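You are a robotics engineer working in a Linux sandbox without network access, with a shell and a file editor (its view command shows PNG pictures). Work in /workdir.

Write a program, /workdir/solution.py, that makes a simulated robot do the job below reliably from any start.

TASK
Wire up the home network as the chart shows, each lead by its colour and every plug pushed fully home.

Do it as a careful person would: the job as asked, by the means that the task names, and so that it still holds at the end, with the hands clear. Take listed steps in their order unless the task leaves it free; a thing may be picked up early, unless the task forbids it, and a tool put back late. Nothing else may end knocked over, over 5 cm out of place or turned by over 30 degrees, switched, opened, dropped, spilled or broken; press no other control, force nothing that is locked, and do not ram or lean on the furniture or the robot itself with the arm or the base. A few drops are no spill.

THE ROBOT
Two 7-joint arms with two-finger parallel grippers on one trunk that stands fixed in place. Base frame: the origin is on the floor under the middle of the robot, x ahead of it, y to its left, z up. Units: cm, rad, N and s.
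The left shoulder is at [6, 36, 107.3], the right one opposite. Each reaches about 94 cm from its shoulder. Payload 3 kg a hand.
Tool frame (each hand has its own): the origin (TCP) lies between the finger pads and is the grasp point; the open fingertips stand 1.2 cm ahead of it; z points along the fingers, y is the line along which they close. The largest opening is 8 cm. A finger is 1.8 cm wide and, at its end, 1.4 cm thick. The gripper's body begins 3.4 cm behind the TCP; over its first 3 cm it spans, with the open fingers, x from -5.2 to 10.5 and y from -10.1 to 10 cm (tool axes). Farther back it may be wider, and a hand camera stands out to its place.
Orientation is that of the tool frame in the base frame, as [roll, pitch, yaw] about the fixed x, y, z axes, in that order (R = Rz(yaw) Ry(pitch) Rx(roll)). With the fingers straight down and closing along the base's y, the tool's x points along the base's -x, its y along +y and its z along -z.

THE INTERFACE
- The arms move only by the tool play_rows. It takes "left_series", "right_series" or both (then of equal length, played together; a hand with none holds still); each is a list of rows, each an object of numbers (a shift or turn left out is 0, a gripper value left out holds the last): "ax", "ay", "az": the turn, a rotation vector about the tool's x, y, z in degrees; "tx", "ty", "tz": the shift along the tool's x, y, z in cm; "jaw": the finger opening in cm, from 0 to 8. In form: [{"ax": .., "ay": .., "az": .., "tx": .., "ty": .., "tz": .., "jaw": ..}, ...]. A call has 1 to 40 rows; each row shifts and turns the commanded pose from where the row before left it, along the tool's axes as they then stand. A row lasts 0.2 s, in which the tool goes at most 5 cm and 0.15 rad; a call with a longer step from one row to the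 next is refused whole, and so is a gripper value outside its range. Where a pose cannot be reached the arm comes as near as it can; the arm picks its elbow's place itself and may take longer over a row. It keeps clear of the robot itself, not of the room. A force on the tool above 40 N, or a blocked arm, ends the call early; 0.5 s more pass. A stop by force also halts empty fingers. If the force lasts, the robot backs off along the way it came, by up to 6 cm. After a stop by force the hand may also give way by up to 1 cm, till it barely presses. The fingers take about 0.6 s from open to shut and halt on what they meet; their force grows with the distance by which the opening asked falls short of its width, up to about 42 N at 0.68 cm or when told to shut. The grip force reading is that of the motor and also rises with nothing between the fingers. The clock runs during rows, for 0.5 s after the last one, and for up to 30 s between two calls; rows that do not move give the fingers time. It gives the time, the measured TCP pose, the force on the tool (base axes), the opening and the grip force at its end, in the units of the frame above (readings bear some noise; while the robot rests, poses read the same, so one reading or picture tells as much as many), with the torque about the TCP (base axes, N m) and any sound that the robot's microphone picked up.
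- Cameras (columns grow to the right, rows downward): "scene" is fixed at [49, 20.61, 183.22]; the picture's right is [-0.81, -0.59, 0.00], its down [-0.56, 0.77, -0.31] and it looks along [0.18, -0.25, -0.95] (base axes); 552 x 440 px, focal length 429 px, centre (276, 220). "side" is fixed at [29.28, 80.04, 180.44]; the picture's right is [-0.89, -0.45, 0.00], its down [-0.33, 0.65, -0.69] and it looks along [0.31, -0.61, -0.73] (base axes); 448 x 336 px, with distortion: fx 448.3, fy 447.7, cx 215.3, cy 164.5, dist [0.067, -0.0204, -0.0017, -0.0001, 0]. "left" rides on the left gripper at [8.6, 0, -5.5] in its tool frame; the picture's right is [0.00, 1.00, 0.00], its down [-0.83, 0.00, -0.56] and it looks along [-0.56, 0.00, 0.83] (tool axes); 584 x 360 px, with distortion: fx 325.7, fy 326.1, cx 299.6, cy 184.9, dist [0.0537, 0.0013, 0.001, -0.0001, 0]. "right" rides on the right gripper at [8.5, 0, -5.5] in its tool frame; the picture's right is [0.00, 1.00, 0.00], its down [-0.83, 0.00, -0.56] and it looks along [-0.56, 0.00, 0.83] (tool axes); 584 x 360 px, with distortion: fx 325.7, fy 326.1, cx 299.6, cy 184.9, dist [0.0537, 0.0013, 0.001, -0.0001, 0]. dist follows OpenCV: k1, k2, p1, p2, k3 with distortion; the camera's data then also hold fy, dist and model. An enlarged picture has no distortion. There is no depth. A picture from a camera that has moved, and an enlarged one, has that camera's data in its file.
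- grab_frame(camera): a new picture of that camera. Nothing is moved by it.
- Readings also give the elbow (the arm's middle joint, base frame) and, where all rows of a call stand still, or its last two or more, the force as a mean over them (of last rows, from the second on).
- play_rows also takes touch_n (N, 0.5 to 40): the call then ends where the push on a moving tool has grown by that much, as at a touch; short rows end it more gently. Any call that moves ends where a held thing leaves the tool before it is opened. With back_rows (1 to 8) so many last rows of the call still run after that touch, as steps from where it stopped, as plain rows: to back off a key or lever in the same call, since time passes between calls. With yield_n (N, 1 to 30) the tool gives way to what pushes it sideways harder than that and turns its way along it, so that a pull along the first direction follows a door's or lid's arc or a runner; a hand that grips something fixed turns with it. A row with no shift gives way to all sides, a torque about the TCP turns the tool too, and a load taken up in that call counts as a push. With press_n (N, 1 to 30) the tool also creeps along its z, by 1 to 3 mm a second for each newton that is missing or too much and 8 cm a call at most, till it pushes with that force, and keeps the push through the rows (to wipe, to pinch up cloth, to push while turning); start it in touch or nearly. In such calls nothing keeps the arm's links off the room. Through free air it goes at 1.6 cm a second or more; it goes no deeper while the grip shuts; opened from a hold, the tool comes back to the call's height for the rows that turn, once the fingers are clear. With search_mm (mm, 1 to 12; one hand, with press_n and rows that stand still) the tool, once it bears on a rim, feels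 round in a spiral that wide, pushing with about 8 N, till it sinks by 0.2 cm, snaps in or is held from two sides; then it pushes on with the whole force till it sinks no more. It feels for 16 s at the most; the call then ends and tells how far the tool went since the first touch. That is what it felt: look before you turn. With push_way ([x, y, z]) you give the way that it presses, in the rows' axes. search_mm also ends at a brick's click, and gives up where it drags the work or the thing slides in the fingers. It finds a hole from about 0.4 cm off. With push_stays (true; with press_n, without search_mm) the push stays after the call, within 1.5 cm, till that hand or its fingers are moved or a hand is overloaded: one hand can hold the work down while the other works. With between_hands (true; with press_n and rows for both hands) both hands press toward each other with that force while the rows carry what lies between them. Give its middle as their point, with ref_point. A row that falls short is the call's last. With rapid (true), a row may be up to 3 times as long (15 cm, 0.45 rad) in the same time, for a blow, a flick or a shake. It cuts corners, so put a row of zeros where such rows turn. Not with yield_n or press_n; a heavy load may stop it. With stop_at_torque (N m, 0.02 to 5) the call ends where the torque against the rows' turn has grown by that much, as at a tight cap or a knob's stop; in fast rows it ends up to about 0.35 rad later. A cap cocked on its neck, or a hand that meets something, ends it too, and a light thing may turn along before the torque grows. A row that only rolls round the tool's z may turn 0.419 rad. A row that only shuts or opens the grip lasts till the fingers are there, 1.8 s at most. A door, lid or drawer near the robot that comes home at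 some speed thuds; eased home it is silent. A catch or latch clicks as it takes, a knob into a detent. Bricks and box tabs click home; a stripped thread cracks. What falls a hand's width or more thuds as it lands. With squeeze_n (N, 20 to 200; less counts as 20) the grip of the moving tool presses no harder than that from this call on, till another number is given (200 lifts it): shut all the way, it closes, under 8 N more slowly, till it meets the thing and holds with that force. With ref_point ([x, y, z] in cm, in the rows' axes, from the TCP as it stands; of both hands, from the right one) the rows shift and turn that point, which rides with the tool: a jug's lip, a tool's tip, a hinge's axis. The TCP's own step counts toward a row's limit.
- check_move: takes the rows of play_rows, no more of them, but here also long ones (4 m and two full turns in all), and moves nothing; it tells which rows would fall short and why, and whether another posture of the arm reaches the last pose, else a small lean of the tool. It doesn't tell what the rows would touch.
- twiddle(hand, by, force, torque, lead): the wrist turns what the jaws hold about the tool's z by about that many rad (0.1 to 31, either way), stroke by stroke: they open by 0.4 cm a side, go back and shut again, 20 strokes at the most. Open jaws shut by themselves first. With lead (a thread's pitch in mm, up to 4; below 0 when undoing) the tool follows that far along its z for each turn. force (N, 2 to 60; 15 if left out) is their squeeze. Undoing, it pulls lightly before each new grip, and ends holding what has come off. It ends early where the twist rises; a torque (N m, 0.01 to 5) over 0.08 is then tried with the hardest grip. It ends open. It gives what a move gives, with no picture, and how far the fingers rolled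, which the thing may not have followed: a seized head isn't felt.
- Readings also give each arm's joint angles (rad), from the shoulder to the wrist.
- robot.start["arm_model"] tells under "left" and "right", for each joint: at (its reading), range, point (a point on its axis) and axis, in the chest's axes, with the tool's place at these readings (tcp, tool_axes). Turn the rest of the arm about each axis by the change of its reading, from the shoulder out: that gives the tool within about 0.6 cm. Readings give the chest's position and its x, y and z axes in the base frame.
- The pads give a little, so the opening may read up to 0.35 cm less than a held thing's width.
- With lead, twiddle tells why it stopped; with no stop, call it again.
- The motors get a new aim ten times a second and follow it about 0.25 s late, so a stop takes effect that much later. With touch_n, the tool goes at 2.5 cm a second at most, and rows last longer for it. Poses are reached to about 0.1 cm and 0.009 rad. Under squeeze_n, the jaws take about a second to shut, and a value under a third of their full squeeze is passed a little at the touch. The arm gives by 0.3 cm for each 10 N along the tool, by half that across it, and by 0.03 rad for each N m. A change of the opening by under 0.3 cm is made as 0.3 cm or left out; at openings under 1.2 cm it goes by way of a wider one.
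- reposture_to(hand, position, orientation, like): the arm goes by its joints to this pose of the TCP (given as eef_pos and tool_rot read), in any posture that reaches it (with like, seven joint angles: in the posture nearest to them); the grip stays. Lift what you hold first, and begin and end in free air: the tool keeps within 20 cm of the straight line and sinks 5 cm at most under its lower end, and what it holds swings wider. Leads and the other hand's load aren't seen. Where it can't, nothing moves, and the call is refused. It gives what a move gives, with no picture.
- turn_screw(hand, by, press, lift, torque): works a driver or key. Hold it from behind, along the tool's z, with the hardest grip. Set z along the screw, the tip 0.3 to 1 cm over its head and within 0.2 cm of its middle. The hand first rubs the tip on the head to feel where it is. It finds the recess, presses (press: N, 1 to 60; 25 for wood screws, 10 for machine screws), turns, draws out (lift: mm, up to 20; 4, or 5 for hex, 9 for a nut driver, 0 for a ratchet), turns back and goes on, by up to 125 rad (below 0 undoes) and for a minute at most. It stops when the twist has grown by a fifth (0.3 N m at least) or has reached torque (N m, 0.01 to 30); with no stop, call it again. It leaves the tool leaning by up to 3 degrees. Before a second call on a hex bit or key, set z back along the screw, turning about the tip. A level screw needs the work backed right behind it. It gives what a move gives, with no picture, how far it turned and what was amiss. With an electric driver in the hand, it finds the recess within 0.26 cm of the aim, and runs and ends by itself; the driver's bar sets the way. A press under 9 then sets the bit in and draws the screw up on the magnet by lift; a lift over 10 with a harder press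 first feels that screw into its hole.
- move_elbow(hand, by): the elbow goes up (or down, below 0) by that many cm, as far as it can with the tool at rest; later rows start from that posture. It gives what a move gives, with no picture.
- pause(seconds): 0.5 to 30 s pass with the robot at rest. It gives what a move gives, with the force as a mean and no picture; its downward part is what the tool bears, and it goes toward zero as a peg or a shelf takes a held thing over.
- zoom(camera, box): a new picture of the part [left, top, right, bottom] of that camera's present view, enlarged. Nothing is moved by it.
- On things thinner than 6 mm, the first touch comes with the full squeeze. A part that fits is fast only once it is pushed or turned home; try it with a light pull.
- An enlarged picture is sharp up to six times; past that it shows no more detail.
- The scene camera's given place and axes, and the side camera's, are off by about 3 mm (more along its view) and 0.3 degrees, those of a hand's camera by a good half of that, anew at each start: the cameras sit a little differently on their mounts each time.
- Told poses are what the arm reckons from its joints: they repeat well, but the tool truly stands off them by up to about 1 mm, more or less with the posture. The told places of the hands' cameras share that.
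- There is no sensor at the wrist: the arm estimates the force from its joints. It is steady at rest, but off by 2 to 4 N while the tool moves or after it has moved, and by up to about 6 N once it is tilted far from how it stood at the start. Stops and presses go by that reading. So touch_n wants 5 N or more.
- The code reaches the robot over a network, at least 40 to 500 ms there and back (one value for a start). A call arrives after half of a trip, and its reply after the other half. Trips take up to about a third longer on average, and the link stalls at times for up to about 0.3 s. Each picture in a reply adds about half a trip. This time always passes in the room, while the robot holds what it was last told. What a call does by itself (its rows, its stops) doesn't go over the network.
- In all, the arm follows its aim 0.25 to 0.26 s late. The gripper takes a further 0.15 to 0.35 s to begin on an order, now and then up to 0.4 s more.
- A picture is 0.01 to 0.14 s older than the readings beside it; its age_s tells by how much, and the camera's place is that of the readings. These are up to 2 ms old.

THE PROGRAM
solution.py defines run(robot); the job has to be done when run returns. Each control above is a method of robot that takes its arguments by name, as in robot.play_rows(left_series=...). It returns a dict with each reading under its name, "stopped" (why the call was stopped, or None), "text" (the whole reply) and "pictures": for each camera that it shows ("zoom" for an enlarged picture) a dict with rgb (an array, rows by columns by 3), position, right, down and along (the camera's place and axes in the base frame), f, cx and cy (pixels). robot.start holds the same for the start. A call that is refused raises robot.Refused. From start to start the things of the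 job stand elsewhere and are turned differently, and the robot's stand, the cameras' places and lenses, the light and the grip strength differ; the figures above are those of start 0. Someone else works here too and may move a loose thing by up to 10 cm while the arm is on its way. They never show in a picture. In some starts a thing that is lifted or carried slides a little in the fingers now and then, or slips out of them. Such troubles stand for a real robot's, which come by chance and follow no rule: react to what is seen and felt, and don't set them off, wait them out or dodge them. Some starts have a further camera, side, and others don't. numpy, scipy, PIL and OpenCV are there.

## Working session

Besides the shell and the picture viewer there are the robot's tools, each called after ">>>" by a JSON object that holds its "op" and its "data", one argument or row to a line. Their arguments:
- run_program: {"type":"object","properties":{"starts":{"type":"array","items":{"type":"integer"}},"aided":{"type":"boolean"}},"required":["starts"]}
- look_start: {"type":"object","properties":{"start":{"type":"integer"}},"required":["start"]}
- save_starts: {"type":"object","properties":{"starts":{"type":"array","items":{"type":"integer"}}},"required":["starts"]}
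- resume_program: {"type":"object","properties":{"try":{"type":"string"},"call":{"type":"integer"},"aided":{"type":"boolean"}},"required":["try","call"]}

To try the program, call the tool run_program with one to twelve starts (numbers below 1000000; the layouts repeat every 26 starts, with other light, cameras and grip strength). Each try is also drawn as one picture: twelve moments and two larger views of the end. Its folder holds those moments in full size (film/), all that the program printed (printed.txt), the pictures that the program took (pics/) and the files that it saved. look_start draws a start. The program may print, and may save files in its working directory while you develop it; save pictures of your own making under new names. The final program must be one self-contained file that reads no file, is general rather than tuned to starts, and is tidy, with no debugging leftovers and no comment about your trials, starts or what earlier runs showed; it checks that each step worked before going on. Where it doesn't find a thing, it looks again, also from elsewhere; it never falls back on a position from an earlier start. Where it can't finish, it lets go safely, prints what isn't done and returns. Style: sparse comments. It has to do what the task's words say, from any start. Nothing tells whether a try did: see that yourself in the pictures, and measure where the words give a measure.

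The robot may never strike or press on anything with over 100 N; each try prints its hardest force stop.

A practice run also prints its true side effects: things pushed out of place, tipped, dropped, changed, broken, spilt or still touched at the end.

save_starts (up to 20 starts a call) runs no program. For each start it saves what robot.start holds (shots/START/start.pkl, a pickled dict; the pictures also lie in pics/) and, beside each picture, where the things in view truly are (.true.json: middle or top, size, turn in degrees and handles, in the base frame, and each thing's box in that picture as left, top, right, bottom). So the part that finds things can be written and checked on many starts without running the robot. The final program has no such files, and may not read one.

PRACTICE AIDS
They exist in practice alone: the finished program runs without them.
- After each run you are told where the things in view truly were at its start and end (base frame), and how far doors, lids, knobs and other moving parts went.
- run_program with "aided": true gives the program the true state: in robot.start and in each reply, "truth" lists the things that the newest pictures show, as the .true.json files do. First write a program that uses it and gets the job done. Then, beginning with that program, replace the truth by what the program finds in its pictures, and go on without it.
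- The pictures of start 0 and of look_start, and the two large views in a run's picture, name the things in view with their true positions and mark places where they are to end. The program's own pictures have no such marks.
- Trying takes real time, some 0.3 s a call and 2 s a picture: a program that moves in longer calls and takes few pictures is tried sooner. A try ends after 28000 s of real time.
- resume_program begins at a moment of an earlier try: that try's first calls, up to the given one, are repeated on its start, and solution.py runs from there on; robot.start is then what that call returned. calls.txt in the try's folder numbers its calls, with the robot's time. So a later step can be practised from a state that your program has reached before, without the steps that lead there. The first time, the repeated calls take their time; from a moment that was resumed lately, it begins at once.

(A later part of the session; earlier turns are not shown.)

View /workdir/runs/024_start106/film.png

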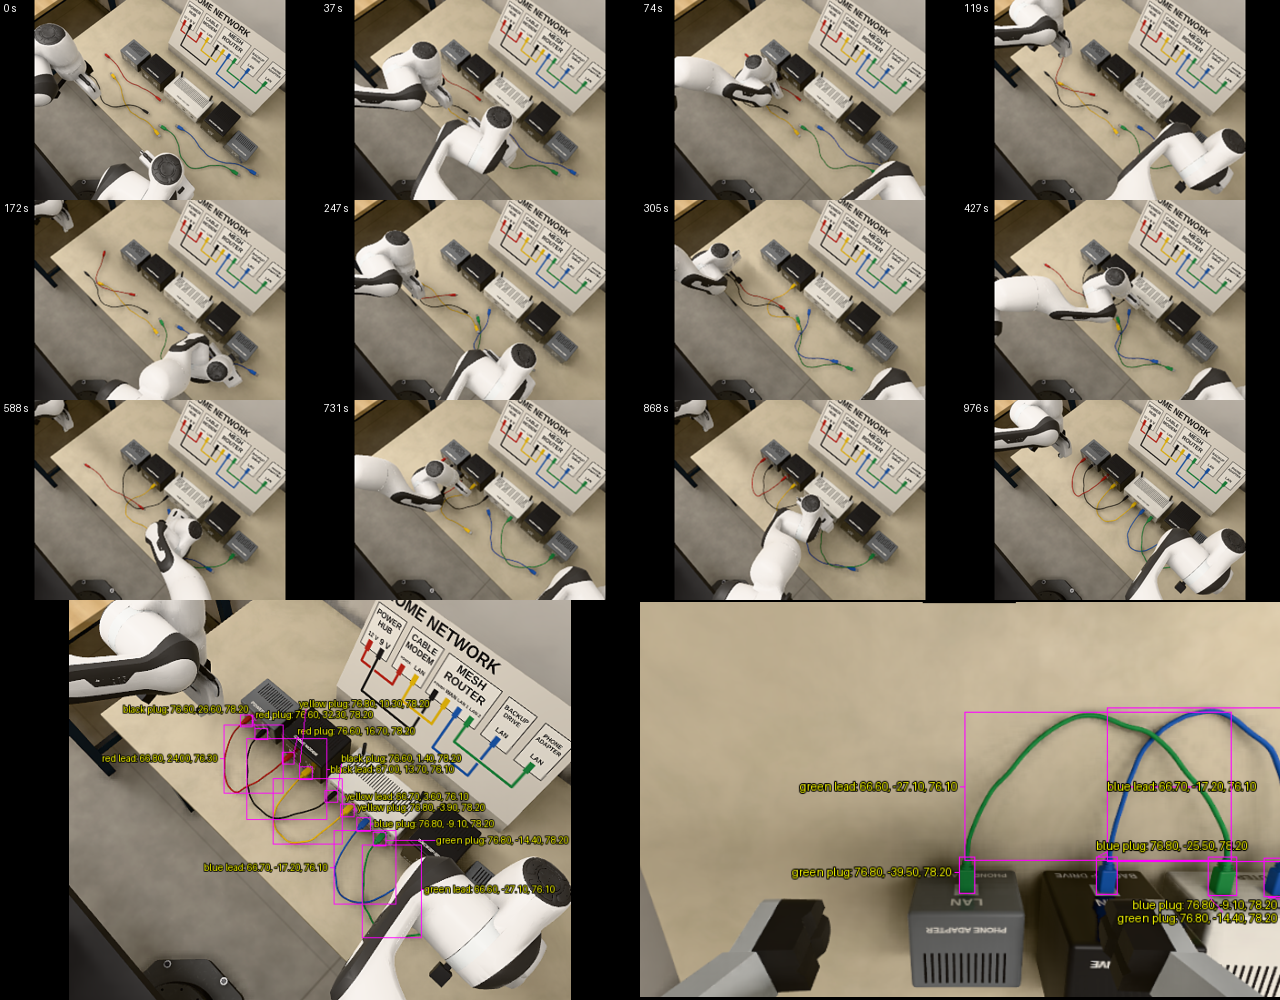

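```bash
cd /workdir && cat runs/024_*/calls.txt | awk '{$1="";$2="";$3=""; print}' | sort | uniq -c | sort -rn | head -20; ls runs/024_start106/pics | head -8; ls runs/024_start106/pics | wc -l; ls runs/024_start106/film; f=$(ls runs/024_start106/pics/*.json | sed -n 30p); cat $f; echo; cat dev/dbg.py; cat dev/summ.py; df -h /workdir | tail -1
```

```text
   2879    play_rows
   1498    grab_frame
    437    check_move
      4    reposture_to
000_left.json
000_left.png
000_right.json
000_right.png
000_scene.json
000_scene.png
000_side.json
000_side.png
428
00_0s.png
01_37s.png
02_74s.png
03_119s.png
04_172s.png
05_247s.png
06_305s.png
07_427s.png
08_588s.png
09_731s.png
10_868s.png
11_976s.png
{"position": [48.24, -18.44, 106.61], "right": [-0.0012, 1.0, 0.0047], "down": [0.8884, -0.0011, 0.4591], "along": [0.4591, 0.0048, -0.8884], "f": 325.7, "cx": 299.6, "cy": 184.9, "fy": 326.1, "dist": [0.0537, 0.0013, 0.001, -0.0001, 0], "model": "radial", "age_s": 0.036}
import pickle, time, traceback
np.set_printoptions(precision=2, suppress=True, linewidth=250)
_S = dict(n=0, truth={}, t0=time.time(), steps=[], scenes=[])
_log = open('log.txt', 'w')
def log(*a): print(*a, file=_log, flush=True)
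def _dump(): pickle.dump({k: _S[k] for k in _S if k in ('scenes', 'looks', 'cal')}, open('dbg.pkl', 'wb'))
_S['looks'] = {}
def _fr(f): return (f.origin, f.axes)
class _Robot:
    def __init__(s, r): s.r = r; s.start = r.start; s.Refused = r.Refused
    def __getattr__(s, name):
        def f(**k):
            _S['n'] += 1
            out = getattr(s.r, name)(**k)
            _S['last'] = out
            if name != 'play_rows' and out.get('heard'): log('  HEARD', name, out['heard'])
            return out
        return f
def _truth(rig):
    o = []
    for t in _S['last'].get('truth') or []:
        if 'plug' in t['name']:
            o.append((t['name'].split()[0], rig.world.into(t['centre']), wrap(t['yaw'] + 90), t['tilt'], np.array(t['foot_top_z']) - rig.world.origin[2]))
    return o
def _wrap(cls, name, after=None, before=None):
    old = getattr(cls, name)
    def new(self, *a, **k):
        if before: before(self, *a, **k)
        r = old(self, *a, **k)
        if after: after(self, r, *a, **k)
        return r
    setattr(cls, name, new)
def _play(rig, r, series, **o):
    L = rig.reading
    if len(series) == 1 or not r:
        for h in series:
            log('   #%d t%.0f' % (_S['n'], L['time_s']), h[0], len(series[h]), rig.pose(h), 'w', L[h + '_width'], 'F', np.array(L[h + '_contact_force']).round(0), {k: v for k, v in o.items() if k != 'push_way'} or '', (L['stopped'] or '')[:60 if 'touch_n' in o else 160], 'SHORT' * ('out of reach' in L['text']), L.get('heard') or '',
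                'q%.1f,%.1f,%.1f' % tuple(L[h + '_joint angles'][:3]))
    if 'search_mm' in o: log('      TEXT', [l for l in L['text'].splitlines() if 'touch' in l or 'search' in l or 'felt' in l])
_wrap(Rig, 'play', _play)
def _look(rig, v, hand):
    v.n = _S['n']; v.truth = _truth(rig)
    _S['looks'][v.n] = dict(hand=hand, tool=_fr(rig.frame(hand)), width=rig.width(hand), truth=v.truth, raw=_S['last'].get('truth'))
    if rig.width(hand) < 2:
        T = [t for t in v.truth if np.linalg.norm(t[1] - rig.frame(hand).origin) < 5]
        log('   #%d inhand' % v.n, [(t[0], t[1], t[1] - rig.frame(hand).origin, t[2], t[3]) for t in T])
_wrap(Rig, 'look', _look)
_wrap(Rig, 'passable', lambda rig, r, hand, path: r or log('   impassable', hand, path[2], _S['last']['text'][:200].replace('\n', ' ')))
def _scene(job, sc, views, loops=None):
    _S['cal'] = dict(row=_fr(job.rig.world), places=job.bench.ports, eyes={h: _fr(e) for h, e in job.rig.eyes.items()}, table=job.bench.table, chart=job.chart, shoulders=job.rig.shoulders)
    _S['scenes'].append(dict(views=[v.n for v in views], seated=set(job.seated), setbacks=dict(job.setbacks), misses=list(job.tried)))
    T = {(t[0], tuple(t[1].round(0))): t for v in views for t in v.truth}
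    o = []
    for c in COLOURS:
        for p in sc.plugs(c):
            m = p.point((p.shape.nose - p.shape.body - BOOT) / 2)
            t = min([t for t in T.values() if t[0] == c], key=lambda t: np.linalg.norm(t[1] - m), default=None)
            e = (m - t[1]) @ turn(UP, t[2]) if t else np.zeros(3)
            eh, ep = (wrap(p.heading - t[2]), abs(p.pitch) - abs(90 - t[3])) if t else (0, 0)
            bad = np.abs(e).max() > (0.5 if len(views) > 2 else 0.25) or abs(eh) > 8 or abs(ep) > 7
            o.append('%s(%.0f,%.0f,%.1f h%.0f p%.0f m%.2f%s)' % (c[:3], *p.middle, p.heading, p.pitch, p.misfit, ' ERR %.1f,%.1f,%.1f,%.0f,%.0f' % (*e, eh, ep) if bad else ''))
    missing = [(t[0], t[1].round(0)) for t in T.values() if len(views) > 2 and not any(np.linalg.norm(p.middle - t[1]) < 2 for p in sc.plugs(t[0]) + sc.anchors(t[0]))]
    log('SCENE' if len(views) > 2 else '  near', len(_S['scenes']) - 1, '#%d' % views[0].n, 'r%.0f' % (time.time() - _S['t0']), sorted(job.seated), ' '.join(o), ('MISSING', missing) if missing else '')
    _dump()
_wrap(Job, 'scene', _scene)
def _g(g): return g and '%s %s port%d %s cost%.1f %s open%.1f behind%.1f flip%d' % (g.colour, 'direct' if g.direct else 'pinch' if g.strand else 'body', g.port, g.hand, g.cost, g.pose[:5].round(1), g.opening, g.behind, g.flip)
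_wrap(Job, 'choose', lambda j, r, *a: log('  CHOOSE', _g(r)))
_wrap(Job, 'confirm', lambda j, r, *a: (log('  CONFIRM', _g(r)), _S['steps'].append(' %s%s' % (r.colour[:3], r.port if r.direct else '~') if r else ' ?')))
_wrap(Job, 'take', lambda j, r, *a: (log('  TAKE', r), r or _S['steps'].append('!take')))
_wrap(Job, 'plug_in', lambda j, r, *a: (log('  PLUGIN', r), r or _S['steps'].append('!plug')))
_wrap(Planner, 'resting_pose', lambda j, r, *a: log('  REST', r))
_wrap(Rig, 'reposture', lambda rig, r, hand, pose: (log('  REPOSTURE', hand, np.array(rig.reading[hand + '_joint angles']), _S['last']['text'][:100].replace('\n', ' ')), _S['steps'].append(' Q')))
def _rev0(j, *a): _S['was'] = set(j.seated)
def _rev(j, r, *a):
    for port in _S['was'] - j.seated: log('  UNSEATED', port, 'clicks', j.rig.clicks, j.redone); _S['steps'].append(' U%d' % port)
_wrap(Job, 'review', _rev, _rev0)
_wrap(Job, 'make_room', lambda j, r, *a: (log('  MADEROOM', j.redone), _S['steps'].append(' ROOM')))
_wrap(Job, 'tip_over', lambda j, r, *a: (log('  TIPPED'), _S['steps'].append('!tip')))
_wrap(Rig, 'push', lambda j, r, *a: (log('  PUSHED'), _S['steps'].append('+')))
_wrap(Job, 'let_go', None, lambda j, *a: log('  LETGO'))
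_wrap(Job, 'plug_in', lambda j, r, g, *a: r or j.rig.look(g.hand))
_run = run
def run(robot):
    try:
        _run(_Robot(robot))
    except Exception:
        log(traceback.format_exc()); print(traceback.format_exc()[-500:])
    _dump()
    print(''.join(_S['steps']), 'real %.0f' % (time.time() - _S['t0']))
import sys,re,glob
for d in sorted(glob.glob(f'/workdir/data/{sys.argv[1]}_start*'),key=lambda d:int(d.split('start')[-1])):
    o=[];sc=0
    for l in open(d+'/log.txt'):
        w=l.split()
        if not w: continue
        if w[0]=='SCENE': sc=int(w[1]); real=w[3]
        elif w[0]=='CONFIRM': o.append(' %d:'%sc+('?' if w[1]=='None' else w[1][:3]+(w[3][4:] if w[2]=='direct' else '~' if w[2]=='pinch' else '=')))
        elif w[0]=='CHOOSE' and w[1]=='None': o.append(' %d:none'%sc)
        elif w[:2]==['TAKE','False']: o.append('!T')
        elif w[:2]==['PLUGIN','False']: o.append('!P')
        elif w[0]=='PUSHED': o.append('+')
        elif w[0]=='TIPPED': o.append('!tip')
        elif w[0][0]=='#' and "'touch_n': 9}" in l and 'stopped' in l: o.append('[snag]')
        elif w[0]=='REPOSTURE': o.append(' Q')
        elif w[0]=='UNSEATED': o.append(' U'+w[1])
        elif w[0]=='Traceback': o.append(' CRASH')
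        elif w[0][0]=='#' and 'stopped' in l and 'touch_n' not in l and 'search_mm' not in l: o.append('[slip]' if 'left the' in l or 'slip' in l else '[stop]')
        elif w[0][0]=='#' and re.search(r'\bpop\b',l): o.append('[pop]')
        elif w[0][0]=='#' and 'SHORT' in l: o.append('[s]')
    print(d.split('start')[-1],real,re.sub(r'(\[s\])+','[s]',''.join(o)))
/dev/vda        252G  9.5G   72G  12% /
```

```bash
cd /workdir && python3 - <<'E'
from PIL import Image, ImageDraw
import glob
ds=sorted(glob.glob('runs/024_*'))
W,H=552,440
sheet=Image.new('RGB',(W*4,H*3))
for i,d in enumerate(ds):
    fs=sorted(glob.glob(d+'/film/*'))
    fs=[f for f in fs if f.endswith(('.png','.jpg'))]
    if i==0: print(fs)
    im=Image.open(d+'/film.png').crop((0,600,640,1000)).resize((W,int(400*W/640)))
    ImageDraw.Draw(im).text((4,4),d[-3:],fill='white')
    sheet.paste(im,((i%4)*W,(i//4)*H))
sheet.save('v/final_ends.png')
E
```

```text
['runs/024_start106/film/00_0s.png', 'runs/024_start106/film/01_37s.png', 'runs/024_start106/film/02_74s.png', 'runs/024_start106/film/03_119s.png', 'runs/024_start106/film/04_172s.png', 'runs/024_start106/film/05_247s.png', 'runs/024_start106/film/06_305s.png', 'runs/024_start106/film/07_427s.png', 'runs/024_start106/film/08_588s.png', 'runs/024_start106/film/09_731s.png', 'runs/024_start106/film/10_868s.png', 'runs/024_start106/film/11_976s.png']
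```

View /workdir/v/final_ends.png

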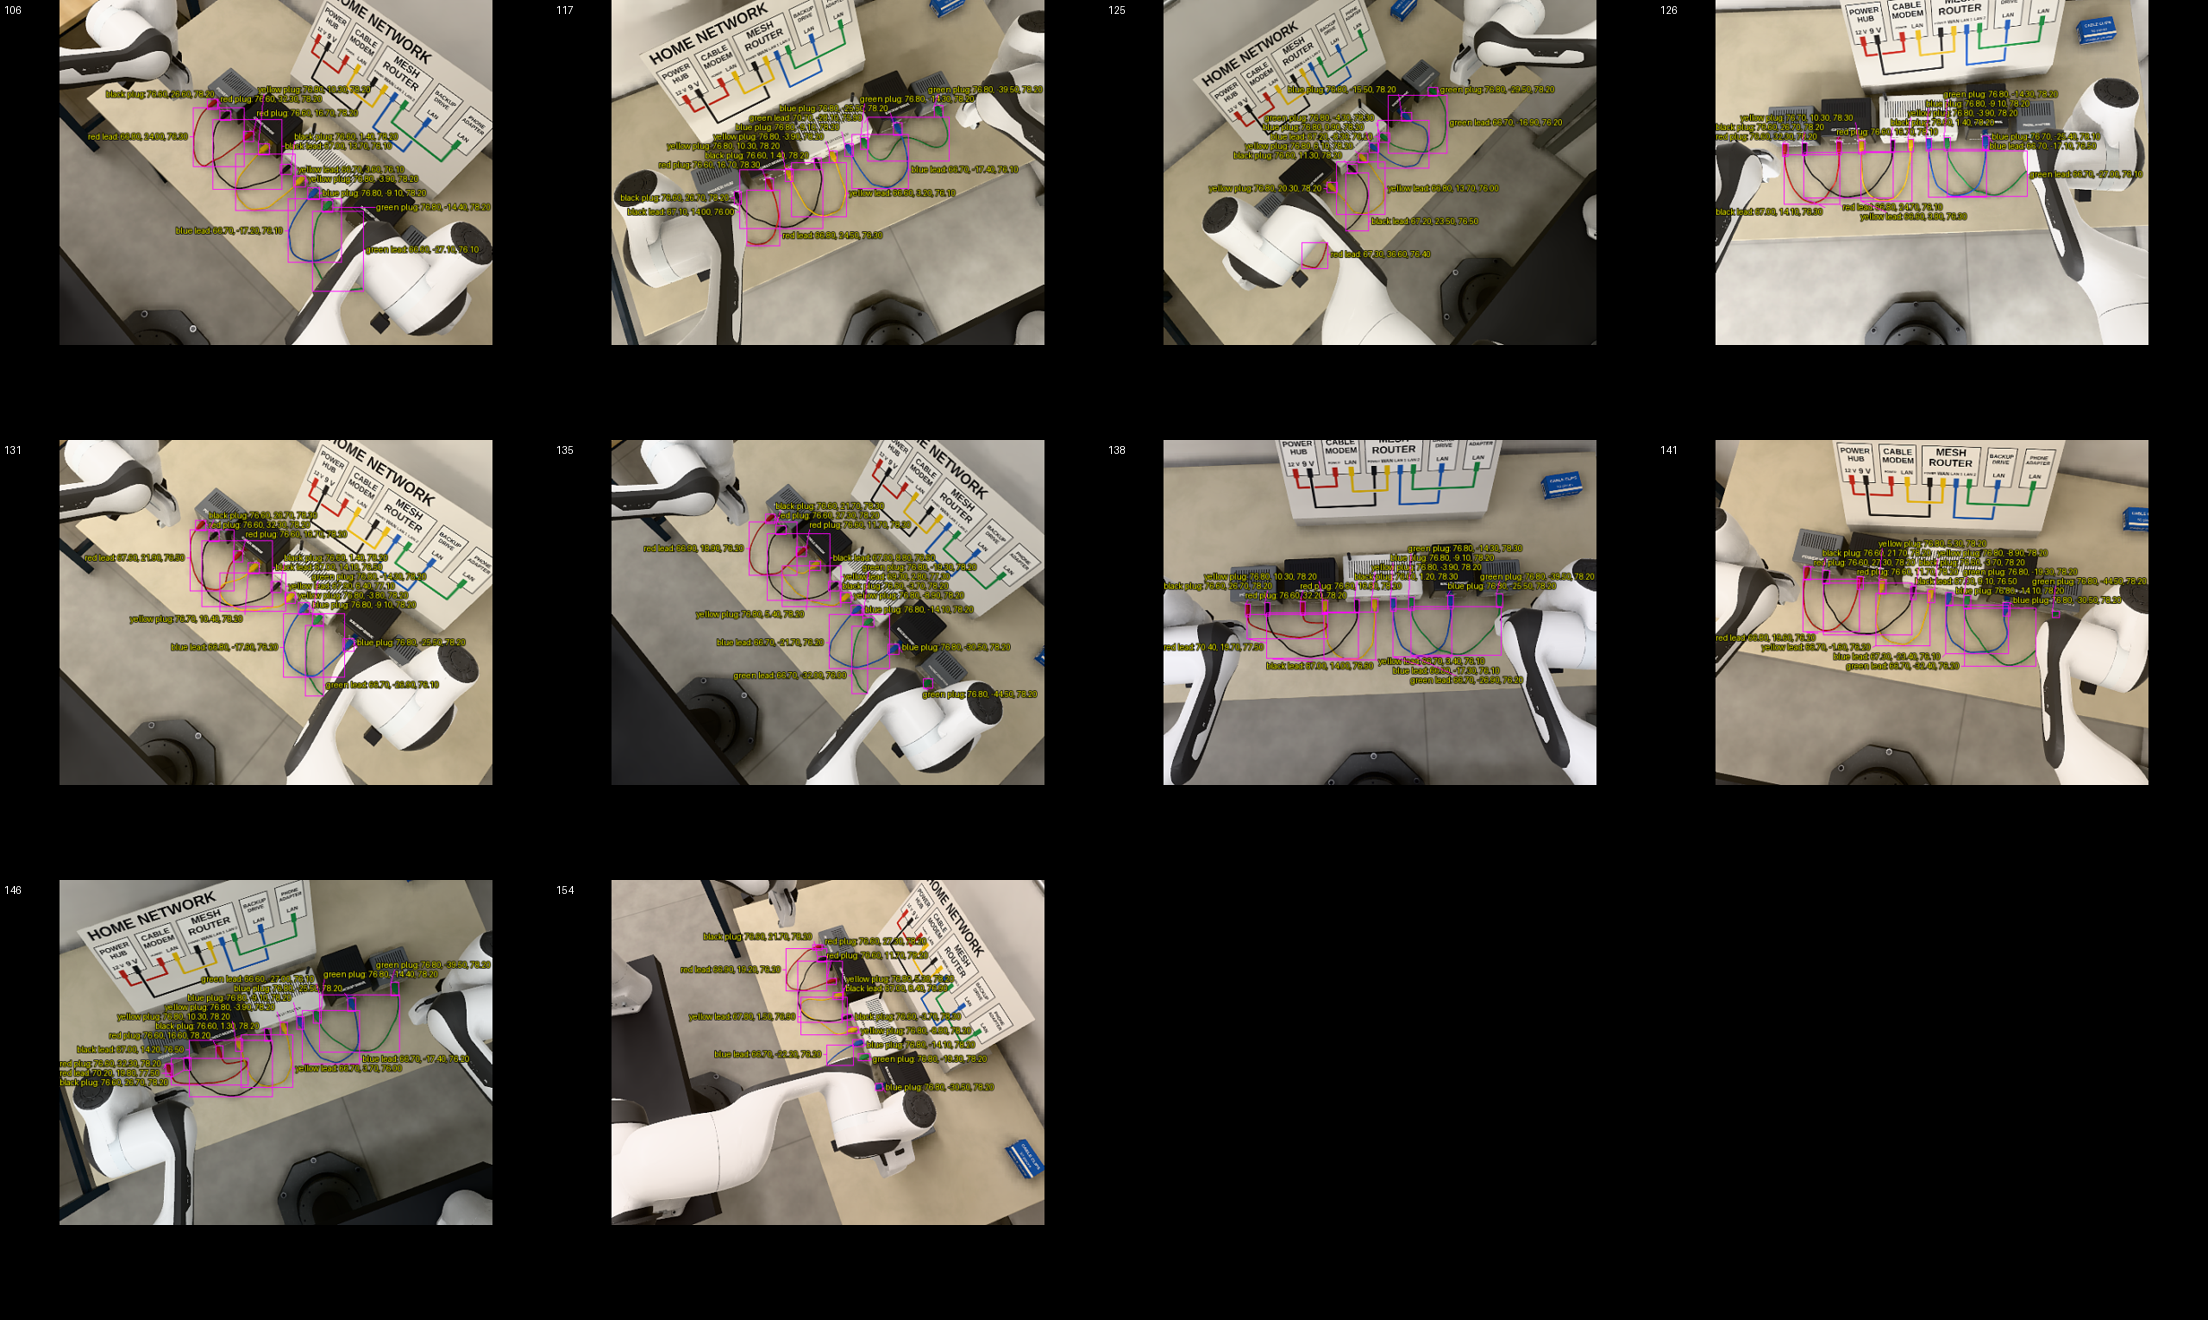

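```bash
cd /workdir && md5sum solution.py runs/024_*/solution.py | awk '{print $1}' | sort | uniq -c; grep -cE "truth|open\(|pickle" solution.py
```

```text
     11 c64afc894bb2e6c3547906d6ed201319
0
```

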